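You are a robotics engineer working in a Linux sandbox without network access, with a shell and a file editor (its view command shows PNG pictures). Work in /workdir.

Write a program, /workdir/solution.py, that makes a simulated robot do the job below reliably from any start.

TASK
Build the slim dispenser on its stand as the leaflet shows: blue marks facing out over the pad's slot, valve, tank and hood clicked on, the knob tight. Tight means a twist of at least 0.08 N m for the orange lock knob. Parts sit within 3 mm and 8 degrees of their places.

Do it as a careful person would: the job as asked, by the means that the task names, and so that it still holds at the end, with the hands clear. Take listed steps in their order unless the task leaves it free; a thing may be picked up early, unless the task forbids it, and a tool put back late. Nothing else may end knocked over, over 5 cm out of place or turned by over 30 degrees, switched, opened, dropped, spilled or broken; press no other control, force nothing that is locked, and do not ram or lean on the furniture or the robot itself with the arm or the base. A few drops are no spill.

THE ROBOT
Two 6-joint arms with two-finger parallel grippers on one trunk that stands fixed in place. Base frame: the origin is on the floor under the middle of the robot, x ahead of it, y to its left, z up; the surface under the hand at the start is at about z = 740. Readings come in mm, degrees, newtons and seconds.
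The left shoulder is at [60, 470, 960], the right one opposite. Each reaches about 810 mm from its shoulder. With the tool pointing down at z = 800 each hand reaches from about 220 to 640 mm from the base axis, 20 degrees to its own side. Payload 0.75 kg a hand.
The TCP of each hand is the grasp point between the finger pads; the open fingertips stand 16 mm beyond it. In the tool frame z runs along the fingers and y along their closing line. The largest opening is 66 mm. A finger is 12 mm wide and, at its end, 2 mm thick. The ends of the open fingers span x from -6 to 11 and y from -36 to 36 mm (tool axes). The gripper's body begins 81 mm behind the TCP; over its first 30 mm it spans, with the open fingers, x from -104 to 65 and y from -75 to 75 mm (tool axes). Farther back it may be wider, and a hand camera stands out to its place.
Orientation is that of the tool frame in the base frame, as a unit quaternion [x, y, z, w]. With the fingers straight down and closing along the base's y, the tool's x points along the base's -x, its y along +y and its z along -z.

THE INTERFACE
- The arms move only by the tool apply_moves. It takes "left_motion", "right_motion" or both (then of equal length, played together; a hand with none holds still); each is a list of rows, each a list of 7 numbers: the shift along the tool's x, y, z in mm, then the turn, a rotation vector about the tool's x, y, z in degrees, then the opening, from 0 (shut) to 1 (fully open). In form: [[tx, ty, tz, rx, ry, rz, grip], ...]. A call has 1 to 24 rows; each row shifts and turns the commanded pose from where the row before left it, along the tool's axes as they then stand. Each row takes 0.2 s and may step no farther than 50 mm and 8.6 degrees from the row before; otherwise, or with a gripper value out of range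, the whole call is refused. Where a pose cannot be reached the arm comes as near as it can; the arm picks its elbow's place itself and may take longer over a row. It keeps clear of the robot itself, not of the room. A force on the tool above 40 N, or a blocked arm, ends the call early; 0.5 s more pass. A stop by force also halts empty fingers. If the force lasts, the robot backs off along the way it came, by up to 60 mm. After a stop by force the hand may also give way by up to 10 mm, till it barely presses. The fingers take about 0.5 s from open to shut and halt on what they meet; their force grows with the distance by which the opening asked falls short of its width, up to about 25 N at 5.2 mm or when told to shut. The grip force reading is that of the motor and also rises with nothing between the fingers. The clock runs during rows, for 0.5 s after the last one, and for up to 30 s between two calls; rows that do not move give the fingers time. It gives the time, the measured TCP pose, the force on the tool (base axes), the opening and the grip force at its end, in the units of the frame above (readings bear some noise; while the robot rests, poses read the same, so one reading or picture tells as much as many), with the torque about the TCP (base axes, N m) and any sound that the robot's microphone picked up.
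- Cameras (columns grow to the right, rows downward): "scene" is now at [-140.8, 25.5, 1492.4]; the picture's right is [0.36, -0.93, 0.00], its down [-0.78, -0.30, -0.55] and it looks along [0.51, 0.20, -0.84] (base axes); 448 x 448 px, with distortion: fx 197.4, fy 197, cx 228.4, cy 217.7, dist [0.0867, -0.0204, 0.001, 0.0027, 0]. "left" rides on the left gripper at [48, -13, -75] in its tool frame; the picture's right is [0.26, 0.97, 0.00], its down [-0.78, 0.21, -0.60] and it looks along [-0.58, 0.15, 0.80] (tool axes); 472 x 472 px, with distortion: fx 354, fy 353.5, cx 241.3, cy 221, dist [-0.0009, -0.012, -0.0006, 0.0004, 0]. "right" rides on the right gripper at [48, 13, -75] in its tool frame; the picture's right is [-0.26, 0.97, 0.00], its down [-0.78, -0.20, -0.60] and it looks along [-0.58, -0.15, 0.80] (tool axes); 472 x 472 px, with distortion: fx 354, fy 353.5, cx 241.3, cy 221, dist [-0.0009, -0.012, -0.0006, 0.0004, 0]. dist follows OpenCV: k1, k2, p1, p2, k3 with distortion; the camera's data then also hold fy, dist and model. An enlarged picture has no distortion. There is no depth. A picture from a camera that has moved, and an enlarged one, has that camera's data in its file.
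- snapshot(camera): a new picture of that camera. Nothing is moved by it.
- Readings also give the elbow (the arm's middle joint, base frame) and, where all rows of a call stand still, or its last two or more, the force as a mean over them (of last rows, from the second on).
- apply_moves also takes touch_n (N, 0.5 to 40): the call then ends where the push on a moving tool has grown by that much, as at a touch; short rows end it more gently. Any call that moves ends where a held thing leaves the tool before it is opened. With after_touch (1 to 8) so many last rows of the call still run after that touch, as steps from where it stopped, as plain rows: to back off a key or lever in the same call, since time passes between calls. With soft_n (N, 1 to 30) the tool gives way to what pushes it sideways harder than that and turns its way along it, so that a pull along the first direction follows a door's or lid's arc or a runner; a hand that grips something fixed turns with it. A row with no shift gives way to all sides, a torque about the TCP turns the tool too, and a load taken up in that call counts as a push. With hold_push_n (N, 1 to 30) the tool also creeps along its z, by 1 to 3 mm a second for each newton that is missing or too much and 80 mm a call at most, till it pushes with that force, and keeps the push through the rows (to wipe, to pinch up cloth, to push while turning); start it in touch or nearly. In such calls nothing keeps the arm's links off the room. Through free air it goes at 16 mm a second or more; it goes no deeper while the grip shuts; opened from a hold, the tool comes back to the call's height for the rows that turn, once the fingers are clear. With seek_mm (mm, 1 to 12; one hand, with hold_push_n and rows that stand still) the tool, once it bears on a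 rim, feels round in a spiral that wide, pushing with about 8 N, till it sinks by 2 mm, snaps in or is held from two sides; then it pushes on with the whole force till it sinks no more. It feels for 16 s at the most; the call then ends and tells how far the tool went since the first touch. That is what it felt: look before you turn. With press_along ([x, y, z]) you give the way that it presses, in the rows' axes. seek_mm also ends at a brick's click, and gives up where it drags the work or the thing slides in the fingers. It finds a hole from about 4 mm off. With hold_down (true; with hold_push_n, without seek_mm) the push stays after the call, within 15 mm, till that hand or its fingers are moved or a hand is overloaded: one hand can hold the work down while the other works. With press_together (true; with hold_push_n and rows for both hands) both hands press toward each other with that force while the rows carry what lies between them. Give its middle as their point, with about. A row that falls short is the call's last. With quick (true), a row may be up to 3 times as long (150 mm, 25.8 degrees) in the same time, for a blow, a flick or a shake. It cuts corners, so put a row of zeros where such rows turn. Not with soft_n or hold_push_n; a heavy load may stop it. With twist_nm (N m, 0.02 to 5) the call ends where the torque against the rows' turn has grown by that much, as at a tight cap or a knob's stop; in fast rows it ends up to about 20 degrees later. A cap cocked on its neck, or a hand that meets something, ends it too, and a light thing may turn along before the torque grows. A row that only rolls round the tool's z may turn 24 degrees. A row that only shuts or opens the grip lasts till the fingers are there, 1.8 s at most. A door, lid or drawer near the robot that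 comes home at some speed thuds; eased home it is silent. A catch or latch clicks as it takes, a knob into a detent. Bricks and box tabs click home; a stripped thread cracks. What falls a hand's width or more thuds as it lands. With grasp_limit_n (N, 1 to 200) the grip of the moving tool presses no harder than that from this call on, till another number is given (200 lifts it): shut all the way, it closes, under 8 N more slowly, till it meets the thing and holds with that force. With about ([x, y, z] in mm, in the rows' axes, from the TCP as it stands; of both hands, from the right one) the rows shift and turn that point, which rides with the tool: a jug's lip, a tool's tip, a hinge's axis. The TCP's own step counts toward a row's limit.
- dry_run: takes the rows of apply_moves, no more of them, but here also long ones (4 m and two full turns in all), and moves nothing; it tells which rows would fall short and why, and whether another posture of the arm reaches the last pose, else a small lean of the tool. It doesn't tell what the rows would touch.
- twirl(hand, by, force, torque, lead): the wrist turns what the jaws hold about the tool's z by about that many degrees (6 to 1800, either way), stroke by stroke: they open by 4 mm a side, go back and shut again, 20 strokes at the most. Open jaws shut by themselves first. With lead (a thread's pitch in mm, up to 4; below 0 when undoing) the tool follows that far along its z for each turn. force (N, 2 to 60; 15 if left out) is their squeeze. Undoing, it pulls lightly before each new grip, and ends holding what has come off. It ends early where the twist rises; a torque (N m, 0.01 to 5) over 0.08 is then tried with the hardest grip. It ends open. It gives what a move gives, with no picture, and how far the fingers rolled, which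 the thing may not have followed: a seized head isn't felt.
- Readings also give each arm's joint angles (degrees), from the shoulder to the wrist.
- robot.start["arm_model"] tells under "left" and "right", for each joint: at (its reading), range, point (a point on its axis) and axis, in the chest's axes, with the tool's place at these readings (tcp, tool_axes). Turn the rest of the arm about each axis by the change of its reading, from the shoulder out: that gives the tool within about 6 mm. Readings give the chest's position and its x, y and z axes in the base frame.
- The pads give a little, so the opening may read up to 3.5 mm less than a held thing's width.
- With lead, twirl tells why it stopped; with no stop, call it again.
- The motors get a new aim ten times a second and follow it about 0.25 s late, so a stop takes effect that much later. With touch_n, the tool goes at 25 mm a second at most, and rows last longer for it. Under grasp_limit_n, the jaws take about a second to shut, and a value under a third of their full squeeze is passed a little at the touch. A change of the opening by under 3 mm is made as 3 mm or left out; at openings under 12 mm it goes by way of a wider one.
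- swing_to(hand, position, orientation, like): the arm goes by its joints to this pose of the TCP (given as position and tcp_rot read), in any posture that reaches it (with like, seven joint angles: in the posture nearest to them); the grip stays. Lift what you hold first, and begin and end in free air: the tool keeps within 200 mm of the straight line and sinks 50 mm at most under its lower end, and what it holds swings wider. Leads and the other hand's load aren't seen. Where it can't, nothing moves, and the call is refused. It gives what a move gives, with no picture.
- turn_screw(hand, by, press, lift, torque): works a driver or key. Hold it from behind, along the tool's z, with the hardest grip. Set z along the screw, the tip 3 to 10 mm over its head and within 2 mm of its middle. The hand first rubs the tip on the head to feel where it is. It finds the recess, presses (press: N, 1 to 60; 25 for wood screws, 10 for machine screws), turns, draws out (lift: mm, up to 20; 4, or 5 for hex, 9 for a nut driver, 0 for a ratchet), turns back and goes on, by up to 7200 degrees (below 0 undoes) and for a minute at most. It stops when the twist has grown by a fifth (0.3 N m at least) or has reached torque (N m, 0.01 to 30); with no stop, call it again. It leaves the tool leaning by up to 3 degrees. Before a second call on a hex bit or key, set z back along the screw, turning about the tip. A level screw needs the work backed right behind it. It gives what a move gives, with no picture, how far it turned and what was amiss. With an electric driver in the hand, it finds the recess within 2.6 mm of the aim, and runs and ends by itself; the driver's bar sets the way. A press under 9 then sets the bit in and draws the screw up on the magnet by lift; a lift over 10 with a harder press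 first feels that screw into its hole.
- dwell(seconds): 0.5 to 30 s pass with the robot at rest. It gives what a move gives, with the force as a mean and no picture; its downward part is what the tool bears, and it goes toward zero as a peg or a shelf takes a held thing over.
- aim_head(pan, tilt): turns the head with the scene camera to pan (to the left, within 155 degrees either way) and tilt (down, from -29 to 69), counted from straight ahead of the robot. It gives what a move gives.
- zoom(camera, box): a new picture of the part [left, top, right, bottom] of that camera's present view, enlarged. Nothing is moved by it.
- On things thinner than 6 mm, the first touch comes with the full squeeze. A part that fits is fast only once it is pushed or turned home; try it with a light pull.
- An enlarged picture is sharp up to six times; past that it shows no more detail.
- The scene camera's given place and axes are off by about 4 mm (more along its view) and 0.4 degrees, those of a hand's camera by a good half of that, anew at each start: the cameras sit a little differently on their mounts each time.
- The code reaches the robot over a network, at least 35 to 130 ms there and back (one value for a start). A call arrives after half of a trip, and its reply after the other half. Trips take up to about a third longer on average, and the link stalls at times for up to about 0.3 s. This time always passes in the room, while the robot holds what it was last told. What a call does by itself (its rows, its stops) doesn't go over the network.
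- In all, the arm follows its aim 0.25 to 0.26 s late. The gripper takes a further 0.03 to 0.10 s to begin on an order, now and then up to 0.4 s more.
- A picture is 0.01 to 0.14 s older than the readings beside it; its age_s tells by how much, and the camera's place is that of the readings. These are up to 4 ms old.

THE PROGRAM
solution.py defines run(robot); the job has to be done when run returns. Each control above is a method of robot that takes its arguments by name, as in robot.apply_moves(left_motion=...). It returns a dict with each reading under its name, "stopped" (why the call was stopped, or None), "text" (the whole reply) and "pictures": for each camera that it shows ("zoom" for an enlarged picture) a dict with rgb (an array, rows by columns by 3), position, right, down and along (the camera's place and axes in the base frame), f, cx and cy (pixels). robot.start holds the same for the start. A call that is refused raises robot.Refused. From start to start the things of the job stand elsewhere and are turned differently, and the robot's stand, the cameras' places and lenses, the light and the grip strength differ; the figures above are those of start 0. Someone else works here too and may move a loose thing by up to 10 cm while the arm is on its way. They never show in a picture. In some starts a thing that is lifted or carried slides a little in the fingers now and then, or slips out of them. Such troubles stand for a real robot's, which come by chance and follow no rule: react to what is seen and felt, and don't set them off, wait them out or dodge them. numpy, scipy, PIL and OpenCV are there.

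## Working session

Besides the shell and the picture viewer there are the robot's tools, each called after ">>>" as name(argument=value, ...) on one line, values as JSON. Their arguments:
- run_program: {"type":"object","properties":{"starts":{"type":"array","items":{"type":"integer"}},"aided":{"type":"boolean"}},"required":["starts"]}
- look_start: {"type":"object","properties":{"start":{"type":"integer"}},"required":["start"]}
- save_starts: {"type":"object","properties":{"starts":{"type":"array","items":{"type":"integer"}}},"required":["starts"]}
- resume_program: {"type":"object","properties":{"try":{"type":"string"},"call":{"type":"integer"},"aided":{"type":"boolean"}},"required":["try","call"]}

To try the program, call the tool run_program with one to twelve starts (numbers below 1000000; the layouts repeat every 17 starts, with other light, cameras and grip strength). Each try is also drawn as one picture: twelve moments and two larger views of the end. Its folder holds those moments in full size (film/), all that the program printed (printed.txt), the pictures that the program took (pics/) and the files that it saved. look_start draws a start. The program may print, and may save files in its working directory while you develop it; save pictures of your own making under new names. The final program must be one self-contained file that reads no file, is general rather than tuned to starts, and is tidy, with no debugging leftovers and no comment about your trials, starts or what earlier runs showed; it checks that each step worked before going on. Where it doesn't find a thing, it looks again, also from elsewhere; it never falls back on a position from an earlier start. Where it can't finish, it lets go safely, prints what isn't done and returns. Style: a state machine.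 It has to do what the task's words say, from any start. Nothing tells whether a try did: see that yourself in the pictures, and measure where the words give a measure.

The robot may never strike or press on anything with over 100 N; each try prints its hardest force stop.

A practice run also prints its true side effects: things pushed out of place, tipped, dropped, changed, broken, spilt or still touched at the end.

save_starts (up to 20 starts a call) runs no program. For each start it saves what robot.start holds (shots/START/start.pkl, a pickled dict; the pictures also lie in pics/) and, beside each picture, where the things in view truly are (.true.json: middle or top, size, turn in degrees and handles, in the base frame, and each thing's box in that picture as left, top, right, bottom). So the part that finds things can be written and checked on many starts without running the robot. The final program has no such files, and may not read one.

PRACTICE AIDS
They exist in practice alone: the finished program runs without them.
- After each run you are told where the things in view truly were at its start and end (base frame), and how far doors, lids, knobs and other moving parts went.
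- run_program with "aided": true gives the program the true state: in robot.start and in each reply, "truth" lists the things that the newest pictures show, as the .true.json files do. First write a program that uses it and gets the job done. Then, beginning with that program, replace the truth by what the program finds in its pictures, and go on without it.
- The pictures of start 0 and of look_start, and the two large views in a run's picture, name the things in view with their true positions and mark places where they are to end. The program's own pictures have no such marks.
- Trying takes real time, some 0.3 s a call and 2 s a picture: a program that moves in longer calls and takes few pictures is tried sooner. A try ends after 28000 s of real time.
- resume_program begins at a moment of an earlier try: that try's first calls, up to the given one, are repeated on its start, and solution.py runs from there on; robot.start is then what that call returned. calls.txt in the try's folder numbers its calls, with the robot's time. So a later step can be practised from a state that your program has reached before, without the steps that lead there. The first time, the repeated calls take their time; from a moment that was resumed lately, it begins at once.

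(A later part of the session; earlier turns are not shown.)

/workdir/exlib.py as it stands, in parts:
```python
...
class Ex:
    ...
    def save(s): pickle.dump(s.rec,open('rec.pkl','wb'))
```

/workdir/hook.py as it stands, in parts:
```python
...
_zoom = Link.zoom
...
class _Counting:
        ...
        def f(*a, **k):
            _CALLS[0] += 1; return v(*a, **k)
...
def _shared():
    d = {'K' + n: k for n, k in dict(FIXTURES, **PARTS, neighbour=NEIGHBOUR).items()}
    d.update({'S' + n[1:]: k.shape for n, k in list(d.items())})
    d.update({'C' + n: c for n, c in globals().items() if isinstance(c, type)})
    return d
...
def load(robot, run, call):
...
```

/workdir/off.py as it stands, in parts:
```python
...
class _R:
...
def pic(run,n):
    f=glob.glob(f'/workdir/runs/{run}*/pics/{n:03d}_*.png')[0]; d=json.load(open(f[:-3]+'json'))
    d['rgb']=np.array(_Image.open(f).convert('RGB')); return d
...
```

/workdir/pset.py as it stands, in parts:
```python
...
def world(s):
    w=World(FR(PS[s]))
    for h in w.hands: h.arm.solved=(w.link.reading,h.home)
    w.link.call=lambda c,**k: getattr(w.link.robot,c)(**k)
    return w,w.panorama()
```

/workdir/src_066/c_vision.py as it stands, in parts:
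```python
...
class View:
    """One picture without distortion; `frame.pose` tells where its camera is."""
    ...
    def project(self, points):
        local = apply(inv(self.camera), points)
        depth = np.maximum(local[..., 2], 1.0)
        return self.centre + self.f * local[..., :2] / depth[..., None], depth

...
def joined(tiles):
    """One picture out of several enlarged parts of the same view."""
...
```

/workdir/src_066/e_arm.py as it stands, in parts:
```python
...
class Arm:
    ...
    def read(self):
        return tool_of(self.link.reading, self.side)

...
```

```bash
cd /workdir; cat src/c_vision.py; cat off.py; cat t61.py
```

```text
# --------------------------------------------------------------------------- pictures

PAINTS = dict(                          # ranges of hue, saturation and value
    blue=((203, 236), (0.36, 2), (0.15, 2)), brown=((10, 29), (0.3, 0.72), (0.05, 0.52)),
    dark=((-99, 999), (-1, 0.48), (-1, 0.5)), grey=((-99, 999), (-1, 0.24), (0.26, 0.82)),
    sheen=((-99, 999), (-1, 0.2), (-1, 0.66)), steel=((-99, 999), (-1, 0.23), (0.2, 2)), white=((-99, 999), (-1, 0.25), (0.45, 2)),
    orange=((10, 31), (0.64, 2), (0.33, 2)), peach=((8, 28), (0.3, 2), (0.76, 2)),
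    red=((-12, 10), (0.55, 2), (0.15, 2)),
    yellow=((32, 60), (0.65, 2), (0.15, 2)), wood=((28, 47), (0.22, 0.66), (0.3, 2)))
GLARED = dict(dark='sheen', orange='peach')             # what flat tops turn into under a lamp
CLEAR = 0.7                             # a fit of this merit ends a search
SHRINK = 3                              # coarse searches run on a picture this many times smaller


def agreement(hsv, paint, slack=0.0):
    """How well colours agree with a paint, from 0 to 1. Slack allows for deep shade, coloured light and glare."""
    low, high = np.array(PAINTS[paint], np.float32).T
    inside = np.minimum(hsv - low + np.float32([8, 0.15, 0.3]) * slack, high - hsv + np.float32([8, 0.15, 0]) * slack)
    glare = agreement(hsv, GLARED[paint]) if paint in GLARED else 0
    if paint == 'dark' and slack:
        glare = np.maximum(glare, 0.6 * agreement(hsv, 'steel'))
    return np.maximum(np.clip(inside / np.float32([4, 0.08, 0.08]) + 0.5, 0, 1).min(-1), glare)


class Fixed:
    def __init__(self, T):
        self.pose = T


class View:
    """One picture without distortion; `frame.pose` tells where its camera is."""

    def __init__(self, picture, frame=None):
        self.rgb = np.ascontiguousarray(picture['rgb'])
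        self.f, self.centre = float(picture['f']), np.array([picture['cx'], picture['cy']], float)
        self.size = np.array(self.rgb.shape[1::-1])
        self.frame = frame or Fixed(camera_of(picture))
        self.soft = cv2.GaussianBlur(self.rgb.astype(np.float32), (0, 0), 0.8)
        self.hsv = cv2.cvtColor(self.soft / 255, cv2.COLOR_RGB2HSV)
        self.hsv[..., 0] = wrap(self.hsv[..., 0] - 120) + 120
        self.maps = {}

    @property
    def camera(self):
        return self.frame.pose

    @property
    def eye(self):
        return self.camera[:3, 3]

    def project(self, points):
        local = apply(inv(self.camera), points)
        depth = np.maximum(local[..., 2], 1.0)
        return self.centre + self.f * local[..., :2] / depth[..., None], depth

    def ray(self, uv):
        aside = (np.asarray(uv) - self.centre) / self.f
        ray = aside @ self.camera[:3, :2].T + self.camera[:3, 2]
        return ray / np.linalg.norm(ray, axis=-1, keepdims=True)

    def at_height(self, uv, z):
        ray = self.ray(uv)
        return self.eye + ray * (z - self.eye[2]) / np.minimum(ray[..., 2:], -0.01)

    def within(self, uv, margin=3):
        return ((uv > margin) & (uv < self.size - 1 - margin)).all(-1)

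    def paint(self, name):
        if name not in self.maps:
            self.maps[name] = agreement(self.hsv, name)
        return self.maps[name]

    def colours(self, uv):
        u, v = uv.round().astype(int).T
        return self.hsv[v, u]

    def coarse(self, name):
        """A shrunken map with a blank border, of a paint or of the edges across one of eight directions."""
        if ('coarse', name) not in self.maps:
            found = self.edge_maps() if name not in PAINTS else {name: shrunk(self.paint(name))}
            self.maps.update({('coarse', key): np.pad(m, 200) for key, m in found.items()})
        return self.maps['coarse', name]

    def edge_maps(self):
        small = shrunk(np.sqrt(self.soft + 4) * 16)
        gx, gy = cv2.Sobel(small, cv2.CV_32F, 1, 0) / 8, cv2.Sobel(small, cv2.CV_32F, 0, 1) / 8
        best = (gx ** 2 + gy ** 2).argmax(2)[..., None]
        gx, gy = np.take_along_axis(gx, best, 2)[..., 0], np.take_along_axis(gy, best, 2)[..., 0]
        power, way = gx ** 2 + gy ** 2, np.arctan2(gy, gx)
        power = power / (power + 4.0 ** 2)
        return {k: cv2.GaussianBlur(power * (np.cos(way - k * np.pi / 8) ** 6 - 0.22), (0, 0), 0.8) for k in range(8)}


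def blocked(eye, points, blockers):
    """Which points lie behind any of the blockers, given as pairs of shape and pose."""
    hidden = np.zeros(len(points), bool)
    for shape, T in blockers:
        source, local = apply(inv(T), eye), apply(inv(T), points)
        rays = local - source
        share = np.clip(rays @ (shape.middle - source) / (rays ** 2).sum(1), 0, 1)
        near = ~hidden & (np.linalg.norm(source + share[:, None] * rays - shape.middle, axis=1) < shape.radius)
        if near.any():
            hidden[near] = shape.hides(source, local[near])
    return hidden


def shrunk(image):
    rows, columns = np.array(image.shape[:2]) // SHRINK
    return cv2.resize(image[:rows * SHRINK, :columns * SHRINK], (columns, rows), interpolation=cv2.INTER_AREA)


def camera_of(picture):
    u, _, vt = np.linalg.svd(np.c_[picture['right'], picture['down'], picture['along']])
    return pose(picture['position'], u @ vt)


def joined(tiles):
    """One picture out of several enlarged parts of the same view."""
    f = np.mean([t['f'] for t in tiles])
    corners = np.array([[(0 - t['cx'], 0 - t['cy']), np.array(t['rgb'].shape[1::-1]) - (t['cx'], t['cy'])] for t in tiles])
    corners = corners * f / np.array([t['f'] for t in tiles])[:, None, None]
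    low, high = corners[:, 0].min(0), corners[:, 1].max(0)
    rgb = np.zeros((*(high - low).astype(int)[::-1], 3), np.uint8)
    for tile, corner in zip(tiles, corners[:, 0]):
        cv2.warpAffine(tile['rgb'], np.c_[np.eye(2) * f / tile['f'], corner - low], rgb.shape[1::-1], rgb,
                       cv2.INTER_LINEAR, cv2.BORDER_TRANSPARENT)
    return dict(tiles[0], rgb=rgb, f=f, cx=-low[0], cy=-low[1])


# --------------------------------------------------------------------------- fitting shapes to pictures

class Trace:
    """The visible edges of a shape in one view, with the picture's edges found near them."""

    def __init__(self, view, shape, T, blockers=(), spacing=5.0, margin=3):
        eye = apply(inv(T), view.eye)
        depth = np.linalg.norm(eye - shape.middle)
        self.edges, self.shares = shape.edge_samples(eye, max(spacing * depth / view.f, shape.radius / 45))
        points, ways = shape.on_edges(self.edges, self.shares)
        own = ~shape.hides(eye, points)
        keep = own & view.within(view.project(apply(T, points))[0], margin)
        keep[keep] = ~blocked(view.eye, apply(T, points[keep]), blockers)
        self.share_seen = keep.sum() / max(own.sum(), 1)
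        self.view, self.points, self.ways = view, points[keep], ways[keep]
        self.edges, self.shares = self.edges[keep], self.shares[keep]
        self.place(T)

    def place(self, T):
        self.uv = self.view.project(apply(T, self.points))[0]
        along = self.view.project(apply(T, self.points + 0.1 * self.ways))[0] - self.uv
        self.along = along / np.maximum(np.linalg.norm(along, axis=1), 1e-9)[:, None]
        self.across = self.along[:, ::-1] * (1, -1)

    def search(self, reach, keep=4):
        """Finds the strongest steps in colour across each edge, up to `reach` pixels from it."""
        steps = np.arange(-reach - 2, reach + 3, dtype=float)
        grid = self.uv[:, None] + steps[None, :, None] * self.across[:, None]
        profile = sum(cv2.remap(self.view.soft, (grid + t * self.along[:, None]).astype(np.float32), None,
                                cv2.INTER_LINEAR, borderMode=cv2.BORDER_REPLICATE) for t in (-3, -1.5, 0, 1.5, 3)) / 5
        slope = np.linalg.norm(profile[:, 2:] - profile[:, :-2], axis=2) / 2
        left, mid, right = slope[:, :-2], slope[:, 1:-1], slope[:, 2:]
        peaks = np.where((mid >= left) & (mid > right), mid, 0) * 8 / np.sqrt(profile[:, 2:-2].mean(2) + 4)
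        best = np.argsort(-peaks, axis=1)[:, :keep]
        fine = (left - right) / np.minimum(2 * (left - 2 * mid + right), -1e-6)
        self.offsets = steps[2:-2][best] + np.clip(np.take_along_axis(fine, best, 1), -0.5, 0.5)
        height = np.take_along_axis(peaks, best, 1)
        self.strength = height ** 2 / (height ** 2 + 3.0 ** 2) * np.sqrt(height / np.maximum(height[:, :1], 1e-6))

    def errors(self, points, scale):
        """Signed distances in pixels from the projected points to the likeliest found edges, and their weights."""
        moved_by = np.einsum('ij,ij->i', self.view.project(points)[0] - self.uv, self.across)
        errors = self.offsets - moved_by[:, None]
        weights = self.strength / (1 + (errors / scale) ** 2) ** 2
        best = weights.argmax(1)[:, None]
        return np.take_along_axis(errors, best, 1)[:, 0], np.take_along_axis(weights, best, 1)[:, 0]

    def slopes(self, points, pivot):
        """Change of those distances per mm of shift and per degree of turn about the pivot."""
        camera = self.view.camera
        local = apply(inv(camera), points)
        g = np.c_[self.across, -np.einsum('ij,ij->i', self.across, local[:, :2]) / local[:, 2]]
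        g = (g * self.view.f / local[:, 2:]) @ camera[:3, :3].T
        return np.c_[g, np.radians(np.cross(points - pivot, g))]


def painted(view, shape, T, blockers, count=80):
    """Pixels that should show the shape's faces, with their paints."""
    points, paints = shape.face_samples(apply(inv(T), view.eye), count)
    points = apply(T, points)
    keep = ~blocked(view.eye, points, blockers)
    return view.project(points[keep])[0], paints[keep]


def change(shape, A, B):
    """Shift of the shape's middle and turn about it, from pose A to pose B."""
    return np.r_[apply(B, shape.middle) - apply(A, shape.middle), turn_of(B @ inv(A))]


def changed(shape, T, step):
    return pose(step[:3]) @ turned_about(T, apply(T, shape.middle), turn(step[3:]))


class Fit:
    """A shape's pose fitted to the edges in a view, starting at T. `cover` is the covariance of its change from
    the prior pose. `weight` and `pull` hold what the picture alone says, as a quadratic about the result."""

    def __init__(self, view, shape, T, cover, prior=None, blockers=(), reaches=(10, 6, 4, 2)):
        prior = T if prior is None else prior
        stiffness = np.linalg.inv(cover + np.eye(6) * 1e-6)
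        self.pose, self.score, self.likeness, self.share_seen = T, 0.0, 0.0, 0.0
        self.edges = self.paint = 0.0
        per_mm = view.f / view.project(apply(T, shape.middle))[1]
        for i, reach in enumerate(reaches):
            if i % 2 == 0:
                trace = Trace(view, shape, T, blockers)
            if len(trace.points) < 12:
                return
            trace.place(T)
            trace.search(reach)
            for scale in (0.8, 0.6, 0.4, 0.4):
                points = apply(T, trace.points)
                errors, weights = trace.errors(points, max(reach * scale, 0.25 * per_mm, 1.0))
                J = trace.slopes(points, apply(T, shape.middle))
                weights = weights / ((0.6 * reach) ** 2 + (0.3 * per_mm) ** 2)
                self.weight, pull = J.T @ (J * weights[:, None]), J.T @ (errors * weights)
                step = np.linalg.solve(stiffness + self.weight, pull - stiffness @ change(shape, prior, T))
                T, self.pull = changed(shape, T, step), pull - self.weight @ step
        self.pose, self.share_seen = T, trace.share_seen
        self.edges = float(trace.errors(apply(T, trace.points), max(2.0, 0.45 * per_mm))[1].mean())
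        spots, paints = painted(view, shape, T, blockers)
        inside = view.within(spots, 0)
        colours, paints = view.colours(spots[inside]), paints[inside]
        strict, self.paint = (sum(agreement(colours[paints == paint], paint, slack).sum() for paint in set(paints))
                              / max(len(paints), 1) for slack in (0.0, 1.0))
        self.score = self.edges * min(1.0, strict + 0.2)
        self.likeness = self.edges * min(1.0, self.paint + 0.4)


def slide(view, shape, T, reach_mm, blockers=(), count=3):
    """Slides the shape's edges and paints over the picture. Returns the best scores, each with the ray on which
    the shape's middle then lies."""
    uv, depth = view.project(apply(T, shape.middle))
    reach = int(min(reach_mm * view.f / depth / SHRINK, 60)) + 1
    trace = Trace(view, shape, T, blockers, 6.0, -reach * SHRINK // 2)
    spots, paints = painted(view, shape, T, blockers, 50)
    if len(trace.points) < 10 or not len(spots):
        return []
    ways = np.round(np.arctan2(trace.across[:, 1], trace.across[:, 0]) / np.pi * 8).astype(int) % 8
    score = np.zeros((2 * reach + 1,) * 2, np.float32)
    for places, names, weight in ((trace.uv, ways, 1.0), (spots, paints, 0.5)):
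        corners = np.round(np.clip(places + 0.5, -300, view.size + 300) / SHRINK - 0.5).astype(int) + 200 - reach
        for (u, v), name in zip(corners, names):
            score += view.coarse(name)[v:v + 2 * reach + 1, u:u + 2 * reach + 1] * (weight / len(names))
    found = []
    for _ in range(count):
        v, u = np.unravel_index(score.argmax(), score.shape)
        found.append((float(score[v, u]) * trace.share_seen ** 0.3, view.ray(uv + (np.array([u, v]) - reach) * SHRINK)))
        score[max(v - 3, 0):v + 4, max(u - 3, 0):u + 4] = -1
    return found


def blobs(view, paint, size, height, allowed, blockers, count):
    """Places at that height where a patch of the paint, about that many mm across, stands out."""
    depth = np.linalg.norm(view.at_height(view.size / 2, height) - view.eye)
    sigma = 0.3 * size * view.f / depth / SHRINK
    small = shrunk(view.paint(paint))

    def beneath(where, z=height):
        return view.at_height((np.argwhere(where)[:, ::-1] + 0.5) * SHRINK, z)

    small[small > 0] *= allowed(beneath(small > 0))
    small[small > 0] *= ~blocked(view.eye, beneath(small > 0, TABLE - 3), blockers)
    strength = cv2.GaussianBlur(small, (0, 0), sigma) - 0.6 * cv2.GaussianBlur(small, (0, 0), 2.5 * sigma)
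    peaks = (strength > 0.06) & (strength == cv2.dilate(strength, np.ones((2 * int(sigma) + 3,) * 2)))
    return beneath(peaks)[np.argsort(-strength[peaks])[:count]]


def table_outline(view):
    """The outline of the bench's top in the base frame's x and y."""
    wood = cv2.morphologyEx(shrunk(agreement(view.hsv, 'wood', 0.4)), cv2.MORPH_OPEN, np.ones((5, 5))) > 0.7
    _, labels, sizes, _ = cv2.connectedComponentsWithStats(wood.astype(np.uint8))
    large = 1 + np.nonzero(sizes[1:, cv2.CC_STAT_AREA] > 0.03 * wood.sum())[0]
    corners = cv2.convexHull(np.argwhere(np.isin(labels, large))[:, ::-1].astype(np.int32))[:, 0]
    return view.at_height((corners + 0.5) * SHRINK, TABLE)[:, :2]


def lying_cover(mm=15.0, degrees=8.0):
    return np.diag([mm, mm, 0.3, 0.1, 0.1, degrees]) ** 2


def best_placed(view, shape, starts, reach_mm, blockers, reaches=(7, 5, 3, 2)):
    """The best fit of a shape that keeps its height and tilt, out of several rough poses."""
    trials = []
    for T in starts:
        middle = apply(T, shape.middle)
        trials += [(score, pose(view.eye + ray * (middle[2] - view.eye[2]) / ray[2] - middle) @ T)
                   for score, ray in slide(view, shape, T, reach_mm, blockers, 2)]
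    trials.sort(key=lambda trial: -trial[0])
    fits = [Fit(view, shape, T, lying_cover(), blockers=blockers, reaches=reaches) for _, T in trials[:6]]
    return max(fits, key=merit, default=None)


def merit(fit):
    return fit.score * min(1.0, 0.4 + fit.share_seen)


def propped(view, shape, T, blockers):
    """The best fit near a level pose, for a thing that lies with one end on something else."""
    def grounded(T):
        sight = apply(T, shape.middle) - view.eye
        return pose(sight * (TABLE - apply(T, shape.points)[:, 2].min()) / sight[2]) @ T

    def refit(T, cover):
        return Fit(view, shape, grounded(T), cover, blockers=blockers, reaches=(12, 9, 6, 4, 2, 2))

    starts = [changed(shape, T, np.array([0, 0, 0, x, y, z])) for x, y, z in product((-7, 7), (-7, 7), (-10, 0, 10))]
    return refit(max((refit(start, spread(12.0, 8.0)) for start in starts), key=merit).pose, np.diag([2, 2, 0.5, 3, 3, 3]) ** 2)


def hunt(view, kind, rests, allowed, blockers):
    """Fits for a thing that lies somewhere on the table in one of the given ways, the best first."""
    shape, fits = kind.shape, []
    main = shape.paints == kind.main
    heart = np.average(shape.middles[main], axis=0, weights=shape.areas[main])
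    size = np.median(np.ptp(shape.quads[main].reshape(-1, 3), axis=0))
    for rest in rests:
        span = 360 if abs(rest[2, 2]) < 0.99 else 360 // len(kind.turns) if kind.turns else 1
        turned = [spin(z=yaw) @ rest for yaw in range(0, span, 12)]
        for place in blobs(view, kind.main, size, TABLE + apply(rest, heart)[2], allowed, blockers, 14):
            fit = best_placed(view, shape, [pose(place - apply(T, heart)) @ T for T in turned], 10 + size / 2, blockers)
            if fit and allowed(apply(fit.pose, shape.middle)):
                fits.append(fit)
                if merit(fit) > CLEAR:
                    break
    return sorted(fits, key=merit, reverse=True)
"""offline access to checkpoints: b = ck('037_start4', call)"""
import os,glob,sys
_src=''.join(open(f).read() for f in sorted(glob.glob('/workdir/src/*.py')))+open('/workdir/hook.py').read().replace("open('log.txt', 'w')","sys.stdout")
exec(compile(_src,'all','exec'))
class _R:
    Refused=RuntimeError
def ck(run, call):
    name=sorted(glob.glob(f'/workdir/runs/{run}*/ck/{call:04d}_*'),key=os.path.getmtime)[-1]
    r=_R(); r.start=_pk.load(open(name.replace('/ck/','/ck/r'),'rb')) if os.path.exists(name.replace('/ck/','/ck/r')) else None
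    d=dict(_shared(),robot=r,refusal=r.Refused,reading=None)
    class U(_pk.Unpickler):
        def persistent_load(self,k): return d[k]
    b=U(open(name,'rb')).load(); _B[0]=b; b.link.reading=r.start
    for h in b.world.hands: h.arm.solved=(b.link.reading, h.home) if r.start is None else (None,None)
    return b
import json
def pic(run,n):
    f=glob.glob(f'/workdir/runs/{run}*/pics/{n:03d}_*.png')[0]; d=json.load(open(f[:-3]+'json'))
    d['rgb']=np.array(_Image.open(f).convert('RGB')); return d
def pano(b,run,n): return View(joined([pic(run,k) for k in range(n,n+6)]),b.world.head.frame)
_Image.Image.save0=_Image.Image.save
def zpic(run,call):
    """the picture of the first zoom after that call"""
    d=glob.glob(f'/workdir/runs/{run}*')[0]
    k=sum('zoom' in l for l in open(d+'/calls.txt').read().split('\n')[:call])
    return pic(run,sorted(int(f.split('/')[-1].split('_')[0]) for f in glob.glob(d+'/pics/*_zoom.png'))[k])
exec(open('off.py').read())
import builtins
log=lambda *a: None
for run in sys.argv[1:]:
    fs=sorted(glob.glob(f'runs/{run}/ck/0*_survey_.pkl')+glob.glob(f'runs/{run}/ck/1*_survey_.pkl'))
    if not fs: print(run,'-'); continue
    call=int(fs[-1].split('/')[-1][:4]); b=ck(run,call); w=b.world; b.now=''
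    zs=sorted(int(f.split('/')[-1].split('_')[0]) for f in glob.glob(f'runs/{run}/pics/*_zoom.png'))
    for h in w.hands: h.arm.solved=(w.link.reading,h.home); h.blockers=lambda own: []
    view=View(joined([pic(run,k) for k in zs[-6:]]),w.head.frame)
    p=w.things['pad']
    for n in ('knob','hood','tank'): w.observe(view,w.things[n])
    p.loosen(spread(0.1,3.0),p.pose[:3,3]); r=w.observe(view,p)
    E=inv(w.stand.pose@p.kind.seat)@p.pose
    print(run,r,round(p.scores[view.frame],2),E[:3,3],turn_of(E),apply(E,p.shape.middle)-p.shape.middle,flush=True)
```

```bash
cd /workdir; cat src/b_things.py; grep -n "snaps\|pops\|unheard" src/*.py hook.py st.sh sm.sh hp.py
```

```text
# --------------------------------------------------------------------------- the things of the job

TABLE = 740.0


class Kind:
    """What a thing looks like and the room it takes. `turns` lists the turns about z that leave it the same
    (None: all of them) and `tilts` the ways it can come to lie: the first `usual` ones are the likeliest. `steady`
    lists the ways to put it down, each as the tilt at rest and then those from which it tips into that one.
    `seat` is its place in the stand's frame."""

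    def __init__(self, skins, solids, turns=(0,), tilts=((0, 0),), usual=1, steady=(), main=None, seat=np.eye(4)):
        self.skins, self.shape, self.solids, self.turns, self.seat = skins, Shape(skins), solids, turns, seat
        self.usual, self.main = usual, main or skins[0][1]
        self.rests = [self.resting(tilt) for tilt in tilts]
        self.steady = [[self.resting(tilt) for tilt in way] for way in steady]
        self.surface = np.concatenate([solid.surface(8.0) for solid in solids])

    def resting(self, tilt):
        """Its pose over the point beneath its middle, when it lies on a level top with that tilt."""
        T = spin(x=tilt[0]) @ spin(y=tilt[1])
        return shift(*-apply(T, self.shape.middle)[:2], -apply(T, self.shape.points)[:, 2].min()) @ T


def dot(radius, z, paint, at=(0, 0)):
    return lathe([(radius, z + 0.05), (0, z + 0.05)], paint, at, 16)


def on_front(skin, x, z):
    """Moves a flat mark onto the face that looks along -x."""
    return moved(skin, shift(x - 0.05, 0, z) @ spin(y=-90))


STAND = Kind(
    [prism([(55, 50, 0), (55, 50, 3.8), (0, 0, 3.8)], 'steel', (5, 0)),
     prism([(10.3, 21.6, 3.8), (10.3, 21.6, 30)], 'steel', (22.5, 0)),
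     block(40.4, 28, 30, 36, 'dark', (-7.6, 0)),
     prism([(29.7, 24.75, 36), (29.7, 24.75, 42), (27.7, 22.75, 45), (26.55, 21.6, 45), (26.55, 21.6, 36)], 'dark'),
     lathe([(12, 36), (12, 50), (7.5, 50), (6, 48.4), (6, 30)], 'dark'),
     prism([(6.5, 21.6, 36), (6.5, 21.6, 52), (5, 20.1, 52), (3.4, 19.4, 40.8), (3.4, 19.4, 36)], 'dark', (-41.6, 0))]
    + [dot(4, 3.8, 'steel', (5 + x, y)) for x in (-45, 45) for y in (-40, 40)],
    [Solid((55, 50), 0, 4, (5, 0)), Solid((11, 22), 4, 30, (22.5, 0)), Solid((40.5, 28), 30, 36, (-7.5, 0)),
     Solid((30, 25), 36, 45), Solid(12, 36, 50), Solid((6.5, 21.6), 36, 52, (-41.6, 0))], main='dark')

RACK = Kind(
    [block(25, 75, 0, 34, 'brown'), dot(3.8, 34.3, 'steel', (18, -68)), dot(3.8, 34.3, 'steel', (-18, 68))]
    + [dot(6.2, 34, 'dark', (0, y)) for y in (-50, 0, 50)],
    [Solid((25, 75), 0, 34)], turns=(0, 180))

HOLDER = Kind(
    [block(20, 35, 0, 4, 'brown'), block(11.5, 27, 4, 20.6, 'brown')],
    [Solid((20, 35), 0, 4), Solid((11.5, 27), 0, 21)], turns=(0, 180))

PANEL = shift(-21.5, 0, 134.5) @ spin(y=-60)
LEAFLET = Kind(
    [moved(prism([(150, 210, 0), (0, 0, 0)], 'white'), PANEL)],
    [Solid((151, 210), -5, 0, placed=PANEL), Solid((97, 210), 0, 4)])

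NOZZLE = Kind(
    [lathe([(0, 0), (2, 0), (5.15, 5.6), (5.15, 29), (12, 29), (12, 40), (7.4, 40), (5.9, 38.6), (5.9, 31.8), (0, 31.8)], 'white')],
    [Solid(5.2, 0, 29), Solid(12, 29, 40)], turns=None, tilts=((0, 0), (0, 73.7), (0, 180)),
    steady=[[(0, 73.7), (0, 105)], [(0, 180)]], seat=shift(z=22))

PUMP = Kind(
    [lathe([(0, 0), (3.6, 0), (5.15, 2), (5.15, 8), (14.1, 8), (14.1, 24), (13.5, 24), (13.5, 36), (7.4, 36), (5.9, 34.6),
            (5.9, 27.5), (0, 27.5)], 'blue')],
    [Solid(5.2, 0, 8), Solid(14, 8, 36)], turns=None, tilts=((0, 0), (0, 90), (0, 180)),
    steady=[[(0, 90), (0, 105)], [(0, 180)]], seat=shift(z=54))

VALVE = Kind(
    [lathe([(0, 0), (3.6, 0), (5.15, 2), (5.15, 8), (11, 8), (11, 18), (10, 19), (0, 19)], 'red'), dot(3.9, 19, 'dark')],
    [Solid(5.2, 0, 8), Solid(11, 8, 19)], turns=None, tilts=((0, 0), (0, 47), (0, 90), (0, 180)),
    steady=[[(0, 47), (0, 100)], [(0, 180)]], seat=shift(z=82.3))

TANK = Kind(
    [prism([(33, 28, 66), (33, 28, 142), (29.5, 24.4, 142), (29.5, 24.4, 148), (0, 0, 148)], 'white'),
     prism([(0, 0, 63), (29.9, 24.9, 63), (29.9, 24.9, 0), (33, 28, 0), (33, 28, 66)], 'dark'),
     lathe([(21.1, 148), (21.1, 152.1), (17.9, 152.1), (16.5, 150.7), (16.5, 148.1)], 'white'),
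     on_front(prism([(71, 15.5, 0), (0, 0, 0)], 'blue'), -33, 71)],
    [Solid((33, 28), 63, 142), Solid((29.5, 24.5), 142, 148), Solid(21, 148, 152)]
    + [Solid((1.5, 28), 0, 63, (x, 0)) for x in (-31.5, 31.5)] + [Solid((33, 1.5), 0, 63, (0, y)) for y in (-26.5, 26.5)],
    tilts=((90, 0), (-90, 0), (0, 0), (0, 90), (0, -90), (0, 180)), usual=2,
    steady=[[(90, 0)], [(-90, 0)], [(0, 0)]], seat=shift(z=36))

PAD = Kind(
    [pillow(6.9, 23, 17, 63, 3.1, 'grey'), block(2.8, 18.5, 0, 17, 'grey'), on_front(dot(12.1, 0, 'blue'), -6.9, 46.3)],
    [Solid((7, 23), 17, 63), Solid((3, 18.5), 0, 17)], tilts=((0, 90), (0, -90), (90, 0), (-90, 0), (0, 180)),
    steady=[[(0, 90), (0, 10), (70, 90), (-70, 90)], [(0, -90)]], seat=shift(-41.6, 0, 36))

STRAINER = Kind(
    [lathe([(0, 0), (13, 0), (15.1, 2), (15.1, 26.2), (20.3, 26.2), (20.3, 37), (12.9, 37), (12.9, 3), (0, 3)], 'yellow')],
    [Solid(15.1, 0, 26), Solid(20.4, 26, 37)], turns=None, tilts=((0, 0), (0, 78), (0, 180)),
    steady=[[(0, 0)], [(0, 78), (0, 100)], [(0, 180)]], seat=shift(z=160.6))

HOOD = Kind(
    [prism([(0, 0, 21), (30, 25, 21), (30, 25, 0), (32.95, 27.9, 0), (32.95, 27.9, 24), (0, 0, 24)], 'dark'),
     lathe([(3.05, 24), (3.05, 32.7), (2, 34), (0, 34)], 'steel', sides=16)],
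    [Solid((33, 28), 0, 24), Solid(3, 24, 34)], turns=(0, 180), tilts=((0, 0), (159, 0), (0, 162), (90, 0), (0, 90)),
    steady=[[(0, 0)], [(0, 90)]], seat=shift(z=178))

KNOB = Kind(
    [lathe([(0, 11), (3.4, 11), (3.4, 1.7), (5.1, 0), (13.3, 0), (13.3, 12.4), (11.8, 14), (0, 14)], 'orange')],
    [Solid(13.3, 0, 14)], turns=None, tilts=((0, 0), (0, 90), (0, 180)),
    steady=[[(0, 0)], [(0, 90), (0, 100)], [(0, 180)]], seat=shift(z=203))

MARKS = dict(                           # points on the blue marks, which look along -x
    tank=np.array([(-33, y, z) for y in (-13, 13) for z in range(10, 140, 15)]),
    pad=np.array([(-7, y, 46 + z) for y in (-6, 0, 6) for z in (-6, 0, 6)]))
WAISTS = dict(pump=22, valve=13.5, knob=7)      # the heights about which these look much the same end for end
PARTS = dict(nozzle=NOZZLE, pump=PUMP, valve=VALVE, tank=TANK, pad=PAD, strainer=STRAINER, hood=HOOD, knob=KNOB)
FIXTURES = dict(stand=STAND, rack=RACK, holder=HOLDER, leaflet=LEAFLET)
STORED = dict(rack=dict(pump=shift(0, 0, 26), valve=shift(0, -50, 26)), holder=dict(pad=shift(z=4)))

WORK_PLACE = np.array([(-230, -338), (325, 440)])       # the part of the bench round the stand, which is bolted to it
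NEIGHBOUR = Kind(                       # the next work place along the bench, in the stand's frame
    [moved(LEAFLET.skins[0], shift(219, 650)), block(20, 20, 0, 66, 'blue', (-20, 480)), block(70, 60, 0, 135, 'steel', (10, 650))],
    [Solid((151, 230), -60, 5, placed=shift(219, 650) @ PANEL), Solid(22, 0, 66, (-20, 480)), Solid((110, 65), 0, 140, (-10, 650))])


def loaded(fixture):
    """A fixture together with the parts that it holds at first."""
    skins = [moved(skin, T) for name, T in STORED[fixture].items() for skin in PARTS[name].skins]
    return Kind(FIXTURES[fixture].skins + skins, FIXTURES[fixture].solids)

# --------------------------------------------------------------------------- the gripper

WIDEST = 66.0
TIP = np.array([2.9, 0.0, 16.3])        # between the fingertips, in the tool's frame
BODY = [Solid((32, 75), -125, -81), Solid((52, 26), -160, -81, (-52, 0)), Solid((33, 28), -125, -70, (33, 0)),
        Solid((36, 40), -230, -125)]


def finger_ring(width, back):
    """Corners of one finger's cross-section, so many mm behind its tip."""
    inner, outer = width / 2 - 0.08 + 0.102 * min(back, 62), width / 2 + 1.7 + 0.441 * min(back, 55)
    low, high = -2.1 - 0.36 * min(back, 75), 7.9 + 0.197 * back if back <= 55 else 30
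    return [(x, y, TIP[2] - back) for x, y in ((high, outer), (low, outer), (low, inner), (high, inner))]


@lru_cache(16)
def finger_shape(width):
    """Both fingers with their cut-outs; only the edges near the tips are fit for measuring."""
    rings = np.array([finger_ring(width, back) for back in (90, 64, 55, 42, 0, 0)])
    rings[-1] += 0.999 * (rings[-1].mean(0) - rings[-1])
    notch = np.array([(x, width / 2 - 0.13 + 0.102 * back, TIP[2] - back) for x, back in ((5.6, 37.7), (1.75, 17.7), (-5.4, 37.7))])
    notch = np.array([notch, notch + 0.999 * (notch.mean(0) - notch)])
    shape = Shape([(skin, 'dark') for one in (rings, notch) for skin in (one, (one * (1, -1, 1))[:, ::-1])])
    shape.usable &= shape.ends[:, :, 2].max(1) > -10
    return shape


@lru_cache(16)
def gripper_points(width):
    """Points all over the gripper, with the room that each of them needs."""
    rings = np.array([finger_ring(width, back) for back in (0, 4, 9, 15, 22, 30, 38, 46, 55, 64, 76)])
    finger = np.r_[rings, (rings + np.roll(rings, 1, axis=1)) / 2].reshape(-1, 3)
    points = np.concatenate([finger, finger * (1, -1, 1)] + [solid.surface(18.0) for solid in BODY])
    return points, np.minimum(0.5 + 0.1 * (TIP[2] - points[:, 2]), 9.0)


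def leaning(tip, azimuth, lean):
    """Tool pose with the fingertips at a point; it leans from straight down toward the azimuth, camera underneath."""
    return pose(tip, turn([0, 0, azimuth]) @ turn([0, -lean, 0]) @ np.diag([-1.0, 1.0, -1.0])) @ pose(-TIP)


def backed(T, mm):
    return T @ shift(z=-mm)


def raised(T, mm):
    return shift(z=mm) @ T
src/e_arm.py:26:    """The robot with its newest reading. A catch snaps as it takes and pops as it lets go; both are counted."""
src/e_arm.py:29:        self.robot, self.reading, self.snaps, self.pops = robot, robot.start, 0, 0
src/e_arm.py:35:                self.snaps, self.pops = self.snaps + row.count('snap'), self.pops + row.count('pop')
src/e_arm.py:38:    def snapshot(self, camera):
src/e_arm.py:39:        return self.robot.snapshot(camera=camera)['pictures'][camera]
src/h_world.py:154:            picture = self.link.snapshot('scene')
src/k_build.py:27:        self.setbacks = self.pecks = self.presses = self.unheard = self.unseen = self.vain = self.rechecks = 0
src/k_build.py:364:        return self.link.snaps - self.link.pops + self.unheard >= wanted
src/k_build.py:489:            self.unheard = sum(name not in self.todo[1:] for name in CLICKS) - self.link.snaps + self.link.pops
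hook.py:77:        log(name.upper(), *((m.part.name, m.hand.side, m.grip.width, round(angle((m.start @ m.grip.pose)[:3,2], -UP)), round(m.cost, 1), 'seat' if m.seats else 'shove' if len(m.path) else f'aside{m.goal[:3,3]}') if m and name in ('approach', 'align', 'set_down') else (self.part.name, np.array(self.offset()), self.link.snaps, self.link.pops) if name in ('run_down', 'press', 'verify', 'release', 'insert', 'click') else (np.array(self.offset()), self.drag, np.round(self.twists[-1:], 2).tolist()) if name == 'tighten' else ()), f'cpu{_time.process_time():.0f} #{_CALLS[0]}')
hook.py:185:    print('snaps', b.link.snaps, 'pops', b.link.pops, 'unheard', b.unheard, 'twists', np.round(b.twists, 2).tolist()[-6:], 'strokes', len(b.heights), len(b.twists))
```

```bash
cd /workdir; cat src/e_arm.py | sed -n 20,60p; for r in 104 111 114; do ls runs/068_start$r/ck | tail -12 | tr '\n' ' '; echo; ls runs/068_start$r/pics | tail -4 | tr '\n' ' '; echo; done; ls runs/068_start104
```

```text
    far, turned = gap(A, B)
    n = int(max(1, np.ceil(far / mm), np.ceil(turned / degrees)))
    return [blend(A, B, (i + 1) / n) for i in range(n)]


class Link:
    """The robot with its newest reading. A catch snaps as it takes and pops as it lets go; both are counted."""

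    def __init__(self, robot):
        self.robot, self.reading, self.snaps, self.pops = robot, robot.start, 0, 0

    def call(self, control, **arguments):
        self.reading = getattr(self.robot, control)(**arguments)
        for row in self.reading['text'].split('\n'):
            if row.startswith('heard'):
                self.snaps, self.pops = self.snaps + row.count('snap'), self.pops + row.count('pop')
        return self.reading

    def snapshot(self, camera):
        return self.robot.snapshot(camera=camera)['pictures'][camera]

    def zoom(self, camera, box):
        return self.robot.zoom(camera=camera, box=[int(round(v)) for v in box])['pictures']['zoom']


class Arm:
    """Moves one arm in terms of its readings. Each joint trails its aim by a steady sag and by the slack of its
    friction, on the side that it last came from; both are learnt as it goes, while the tool touches nothing."""

    def __init__(self, link, side):
        self.link, self.side = link, side
        self.chain = Chain(link.robot.start['arm_model'][side], chest_of(link.robot.start))
        self.aim, self.solved = self.read, (None, None)
        self.sag, self.scale, self.ways = np.zeros(6), np.ones(6), np.zeros(6)
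        self.cover = np.diag(np.r_[np.full(6, 0.4), np.full(6, 0.2)] ** 2)
        self.grip, self.touching = min(self.width / WIDEST, 1.0), False

    def reading(self, name):
        return np.array(self.link.reading[self.side + '_' + name], float)

    @property
r0559_recover_pad.pkl r0559_survey_pad.pkl r0565_scout_pad.pkl r0577_plan_pad.pkl r0577_press_pad.pkl r0582_recover_pad.pkl r0582_survey_pad.pkl r0589_scout_pad.pkl r0610_plan_pad.pkl r0610_press_pad.pkl r0615_recover_pad.pkl r0615_survey_pad.pkl 
675_zoom.json 675_zoom.png 676_zoom.json 676_zoom.png 
r0468_plan_tank.pkl r0468_recover_tank.pkl r0468_survey_tank.pkl r0474_scout_tank.pkl r0512_recover_tank.pkl r0512_survey_tank.pkl r0518_scout_tank.pkl r0554_recover_tank.pkl r0554_survey_tank.pkl r0560_scout_tank.pkl r0596_recover_tank.pkl r0596_survey_tank.pkl 
659_zoom.json 659_zoom.png 660_zoom.json 660_zoom.png 
r1148_scout_strainer.pkl r1181_recover_strainer.pkl r1181_survey_strainer.pkl r1187_scout_strainer.pkl r1220_recover_strainer.pkl r1220_survey_strainer.pkl r1226_scout_strainer.pkl r1259_recover_strainer.pkl r1259_survey_strainer.pkl r1265_scout_strainer.pkl r1298_recover_strainer.pkl r1298_survey_strainer.pkl 
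981_zoom.json 981_zoom.png 990_zoom.json 990_zoom.png 
calls.txt
ck
film
film.png
fits.pkl
log.txt
pics
printed.txt
solution.py
v001.jpg
v002.jpg
v003.jpg
v004.jpg
v005.jpg
v006.jpg
v007.jpg
v008.jpg
v009.jpg
v010.jpg
v011.jpg
v012.jpg
v013.jpg
v014.jpg
v015.jpg
v016.jpg
v017.jpg
v018.jpg
v019.jpg
v020.jpg
v021.jpg
v022.jpg
v023.jpg
v024.jpg
v025.jpg
v026.jpg
v027.jpg
v028.jpg
v029.jpg
v030.jpg
v031.jpg
v032.jpg
v033.jpg
v034.jpg
v035.jpg
v036.jpg
v037.jpg
v038.jpg
v039.jpg
v040.jpg
v041.jpg
v042.jpg
v043.jpg
v044.jpg
v045.jpg
v046.jpg
v047.jpg
v048.jpg
v049.jpg
v050.jpg
v051.jpg
v052.jpg
v053.jpg
v054.jpg
v055.jpg
v056.jpg
v057.jpg
v058.jpg
v059.jpg
v060.jpg
v061.jpg
v062.jpg
v063.jpg
v064.jpg
v065.jpg
v066.jpg
v067.jpg
v068.jpg
v069.jpg
v070.jpg
v071.jpg
v072.jpg
v073.jpg
v074.jpg
v075.jpg
v076.jpg
v077.jpg
v078.jpg
v079.jpg
v080.jpg
v081.jpg
v082.jpg
v083.jpg
v084.jpg
v085.jpg
v086.jpg
v087.jpg
v088.jpg
v089.jpg
v090.jpg
v091.jpg
v092.jpg
v093.jpg
v094.jpg
v095.jpg
v096.jpg
v097.jpg
v098.jpg
v099.jpg
v100.jpg
v101.jpg
v102.jpg
v103.jpg
v104.jpg
v105.jpg
v106.jpg
v107.jpg
v108.jpg
v109.jpg
v110.jpg
v111.jpg
v112.jpg
v113.jpg
v114.jpg
v115.jpg
v116.jpg
v117.jpg
v118.jpg
v119.jpg
v120.jpg
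v121.jpg
v122.jpg
v123.jpg
v124.jpg
v125.jpg
v126.jpg
v127.jpg
v128.jpg
v129.jpg
v130.jpg
v131.jpg
v132.jpg
v133.jpg
v134.jpg
v135.jpg
v136.jpg
v137.jpg
v138.jpg
v139.jpg
v140.jpg
v141.jpg
v142.jpg
v143.jpg
v144.jpg
v145.jpg
v146.jpg
v147.jpg
v148.jpg
v149.jpg
v150.jpg
v151.jpg
v152.jpg
v153.jpg
v154.jpg
v155.jpg
v156.jpg
v157.jpg
v158.jpg
v159.jpg
v160.jpg
v161.jpg
v162.jpg
v163.jpg
v164.jpg
v165.jpg
v166.jpg
v167.jpg
v168.jpg
v169.jpg
v170.jpg
v171.jpg
v172.jpg
v173.jpg
v174.jpg
v175.jpg
v176.jpg
v177.jpg
v178.jpg
v179.jpg
v180.jpg
v181.jpg
v182.jpg
v183.jpg
v184.jpg
v185.jpg
v186.jpg
v187.jpg
v188.jpg
v189.jpg
v190.jpg
v191.jpg
v192.jpg
v193.jpg
v194.jpg
v195.jpg
v196.jpg
v197.jpg
v198.jpg
v199.jpg
v200.jpg
v201.jpg
v202.jpg
v203.jpg
v204.jpg
v205.jpg
v206.jpg
v207.jpg
v208.jpg
v209.jpg
v210.jpg
v211.jpg
v212.jpg
v213.jpg
v214.jpg
v215.jpg
v216.jpg
v217.jpg
v218.jpg
v219.jpg
v220.jpg
v221.jpg
v222.jpg
v223.jpg
v224.jpg
v225.jpg
v226.jpg
v227.jpg
v228.jpg
v229.jpg
v230.jpg
v231.jpg
v232.jpg
v233.jpg
```

```bash
cd /workdir; cat src/f_belief.py | sed -n 60,139p; sed -n 150,200p hook.py
```

```text
class Frame:
    """A pose relative to a parent (None: the base frame) whose error the belief tracks, in its own axes."""

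    def __init__(self, belief, local, parent, cover):
        self.belief, self.local, self.parent = belief, local, parent
        self.slot = belief.enrol(self, cover)

    @property
    def pose(self):
        return self.local if self.parent is None else self.parent.pose @ self.local

    def slopes(self, pivot):
        T = self.pose
        return lever(pivot - T[:3, 3]) @ np.kron(np.eye(2), T[:3, :3])

    def correct(self, step):
        self.local = self.local @ pose(step[:3], turn(step[3:]))

    def loosen(self, cover, pivot):
        """Adds doubt, given in the base frame's axes about the pivot."""
        own = np.linalg.inv(self.slopes(pivot))
        self.belief.cover[self.slot, self.slot] += own @ cover @ own.T

    def fade(self, share):
        self.belief.cover[self.slot] *= share
        self.belief.cover[:, self.slot] *= share

    def hang_on(self, parent):
        """Makes the frame go along with another parent from now on."""
        T, belief = self.pose, self.belief
        rows = np.linalg.solve(self.slopes(T[:3, 3]), belief.between(self, parent, T[:3, 3])[0])
        belief.cover[self.slot] = rows @ belief.cover
        belief.cover[:, self.slot] = belief.cover @ rows.T
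        self.parent, self.local = parent, T if parent is None else inv(parent.pose) @ T


class Joints(Frame):
    """The tool as the joint readings place it, once each joint's own offset is added."""

    def __init__(self, belief, arm):
        super().__init__(belief, None, None, np.diag([1.0, 1.0, 1.5, 2.5, 2.5, 2.5]) ** 2)
        self.arm, self.offsets, self.known = arm, np.zeros(6), (None, None)

    @property
    def pose(self):
        q = self.arm.q + self.offsets
        if not np.array_equal(q, self.known[0]):
            self.known = q, self.arm.chain.tool(q)
        return self.known[1]

    def slopes(self, pivot):
        return lever(pivot - self.pose[:3, 3]) @ self.arm.chain.jacobian(self.arm.q + self.offsets)

    def correct(self, step):
        self.offsets = self.offsets + step


class Thing(Frame):
    def __init__(self, belief, name, kind):
        super().__init__(belief, np.eye(4), None, np.zeros((6, 6)))
        self.name, self.kind, self.shape, self.found = name, kind, kind.shape, False
        self.misses = 0                 # the number of views in a row that should have shown it and did not
        self.scores = {}                # how well it last fitted in each camera
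        self.sure = 0.0                 # how clearly it has been seen which way round it lies; 1 settles that

    @property
    def middle(self):
        return apply(self.pose, self.shape.middle)

    @property
    def corners(self):
        low, high = self.shape.low, self.shape.high
        return apply(self.pose, [(x, y, z) for x in (low[0], high[0]) for y in (low[1], high[1]) for z in (low[2], high[2])])

    def put(self, T, cover, parent=None):
        """Forgets what was known and starts anew from this pose."""
        self.parent, self.local, self.found = parent, T if parent is None else inv(parent.pose) @ T, True
        self.misses = 0
        self.fade(0.0)
        self.loosen(cover, self.middle)
    d.update({'C' + n: c for n, c in globals().items() if isinstance(c, type)})
    return d
def _save(b, state):
    ids = {id(v): k for k, v in _shared().items()}
    ids[id(b.world.link.robot)] = 'robot'; ids[id(b.refusal)] = 'refusal'; ids[id(b.link.reading)] = 'reading'
    class P(_pk.Pickler):
        def persistent_id(self, o): return ids.get(id(o))
        def reducer_override(self, o):
            if 'C' + type(o).__name__ in ids.values() and not isinstance(o, (type, BaseException)):
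                return object.__new__, (type(o),), {k: v for k, v in o.__dict__.items() if k not in ('solved', 'trouble')}
            return NotImplemented
    _os.makedirs('ck', exist_ok=True)
    with open(f'ck/{_CALLS[0]:04d}_{state}_{b.todo[0] if b.todo else ""}.pkl', 'wb') as f: P(f).dump(b)
    _pk.dump({k: v for k, v in b.link.reading.items() if k != 'pictures'}, open(f.name.replace('ck/', 'ck/r'), 'wb'))
def load(robot, run, call):
    import glob
    name = sorted(glob.glob(f'/workdir/runs/{run}*/ck/{call:04d}_*'), key=_os.path.getmtime)[-1]
    d = dict(_shared(), robot=robot, refusal=robot.Refused, reading=None)
    class U(_pk.Unpickler):
        def persistent_load(self, k): return d[k]
    b = U(open(name, 'rb')).load(); b.trouble = None; b.__dict__.setdefault('unseen', 0); b.__dict__.setdefault('vain', 0); b.__dict__.setdefault('rechecks', 0); b.__dict__.setdefault('showings', {}); [h.__dict__.setdefault('landed', np.eye(4)) for h in b.world.hands]; b.move and b.move.__dict__.setdefault('path', ()); [t.__dict__.setdefault(k, 0) for t in b.world.things.values() for k in ('misses',)]; [t.__dict__.setdefault('sure', float(getattr(t, 'marked', 0))) for t in b.world.things.values()]; [t.__dict__.setdefault('scores', {}) for t in b.world.things.values()]; _CALLS[0] = call
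    b.link.reading = robot.start if 'left_position' in robot.start else robot.dwell(seconds=0.5)
    for h in b.world.hands: h.arm.solved = (None, None)
    return b, name.split('/')[-1][5:].rsplit('_', 1)[0]
RESUME = None
def run(robot):
    robot = _Counting(robot)
    if RESUME:
        b, state = load(robot, *RESUME); _B[0] = b; log('RESUMED', state)
        b.wake = getattr(b, state)
    else:
        b = _B[0] = Builder(robot)
    b.now = ''
    try: main(b)
    except Exception as e: log(_tb.format_exc()); print('EXC', repr(e)[:200])
    print('snaps', b.link.snaps, 'pops', b.link.pops, 'unheard', b.unheard, 'twists', np.round(b.twists, 2).tolist()[-6:], 'strokes', len(b.heights), len(b.twists))
    if _SB: print('SETBACKS', *_SB, sep=' | ')
    _flush(); _pk.dump(_REC, open('fits.pkl', 'wb'))
def tru(b, keys=('body','hood','knob')):
    t = b.link.reading.get('truth') or []
    t = t.get('things', []) if isinstance(t, dict) else t
    return ' '.join(f"{k}:{th['centre'][0]:.0f},{th['centre'][1]:.0f},{th['centre'][2]:.0f}/{th['yaw']:.0f}/{th['tilt']}" for k in keys for th in t if k in th['name'])
```

```bash
cd /workdir; cat >> off.py <<'EOF'
def survey(run, call=None):
    """builder and panorama of the survey at that checkpoint (default: the last one)"""
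    if call is None:
        call = max(int(f.split('/')[-1][:4]) for f in glob.glob(f'/workdir/runs/{run}/ck/[0-9]*_survey_*'))
    name = glob.glob(f'/workdir/runs/{run}/ck/{call:04d}_survey*')[0]
    r=_R(); r.start=_pk.load(open(name.replace('/ck/','/ck/r'),'rb'))
    d=dict(_shared(),robot=r,refusal=r.Refused,reading=None)
    class U(_pk.Unpickler):
        def persistent_load(self,k): return d[k]
    b=U(open(name,'rb')).load(); _B[0]=b; b.link.reading=r.start; b.now=''
    for h in b.world.hands: h.arm.solved=(b.link.reading,h.home); h.blockers=lambda own: []
    rows=open(f'/workdir/runs/{run}/calls.txt').read().split('\n')
    first=next(i for i in range(call,len(rows)) if all('zoom' in l for l in rows[i:i+6]))
    k=sum('zoom' in l for l in rows[:first])
    zs=sorted(int(f.split('/')[-1].split('_')[0]) for f in glob.glob(f'/workdir/runs/{run}/pics/*_zoom.png'))
    return b, View(joined([pic(run,n) for n in zs[k:k+6]]),b.world.head.frame)
EOF
cat > t63.py <<'EOF'
exec(open('off.py').read())
log=lambda *a: None
out=[]
for run,name in (('068_start104','pad'),('068_start111','tank'),('068_start114','hood')):
    b,view=survey(run); w=b.world; p=w.things[name]
    print(run,b.todo,p.found,p.middle,view.size,view.f)
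    uv=view.project(p.middle)[0].astype(int)
    im=np.pad(view.rgb,((200,200),(200,200),(0,0)))[uv[1]+50:uv[1]+350,uv[0]+50:uv[0]+350]
    out.append(cv2.resize(im,(600,600)))
_Image.fromarray(np.hstack(out)).save('/tmp/a.png')
EOF
python t63.py; for r in 104 111 114; do grep -n "TRUE" runs/068_start$r/log.txt | tail -1 | cut -c1-600; done
```

```text
068_start104 ['pad', 'strainer', 'hood', 'knob'] False [437.4  37.8 807.9] [1325  899] 883.4499999999998
068_start111 ['tank', 'pad', 'strainer', 'hood', 'knob'] False [463.8  43.5 851.9] [1331  898] 1124.2333333333333
068_start114 ['strainer', 'hood', 'knob'] False [470.2  90.9 936. ] [1330  898] 1083.2666666666667
502:   TRUE  body(470, 40, 852, 0)
392:   TRUE  body(316, -7, 781, 90)
1632:   TRUE  hood(471, 87, 941, 0) knob(471, 87, 962, 0, 169)
```

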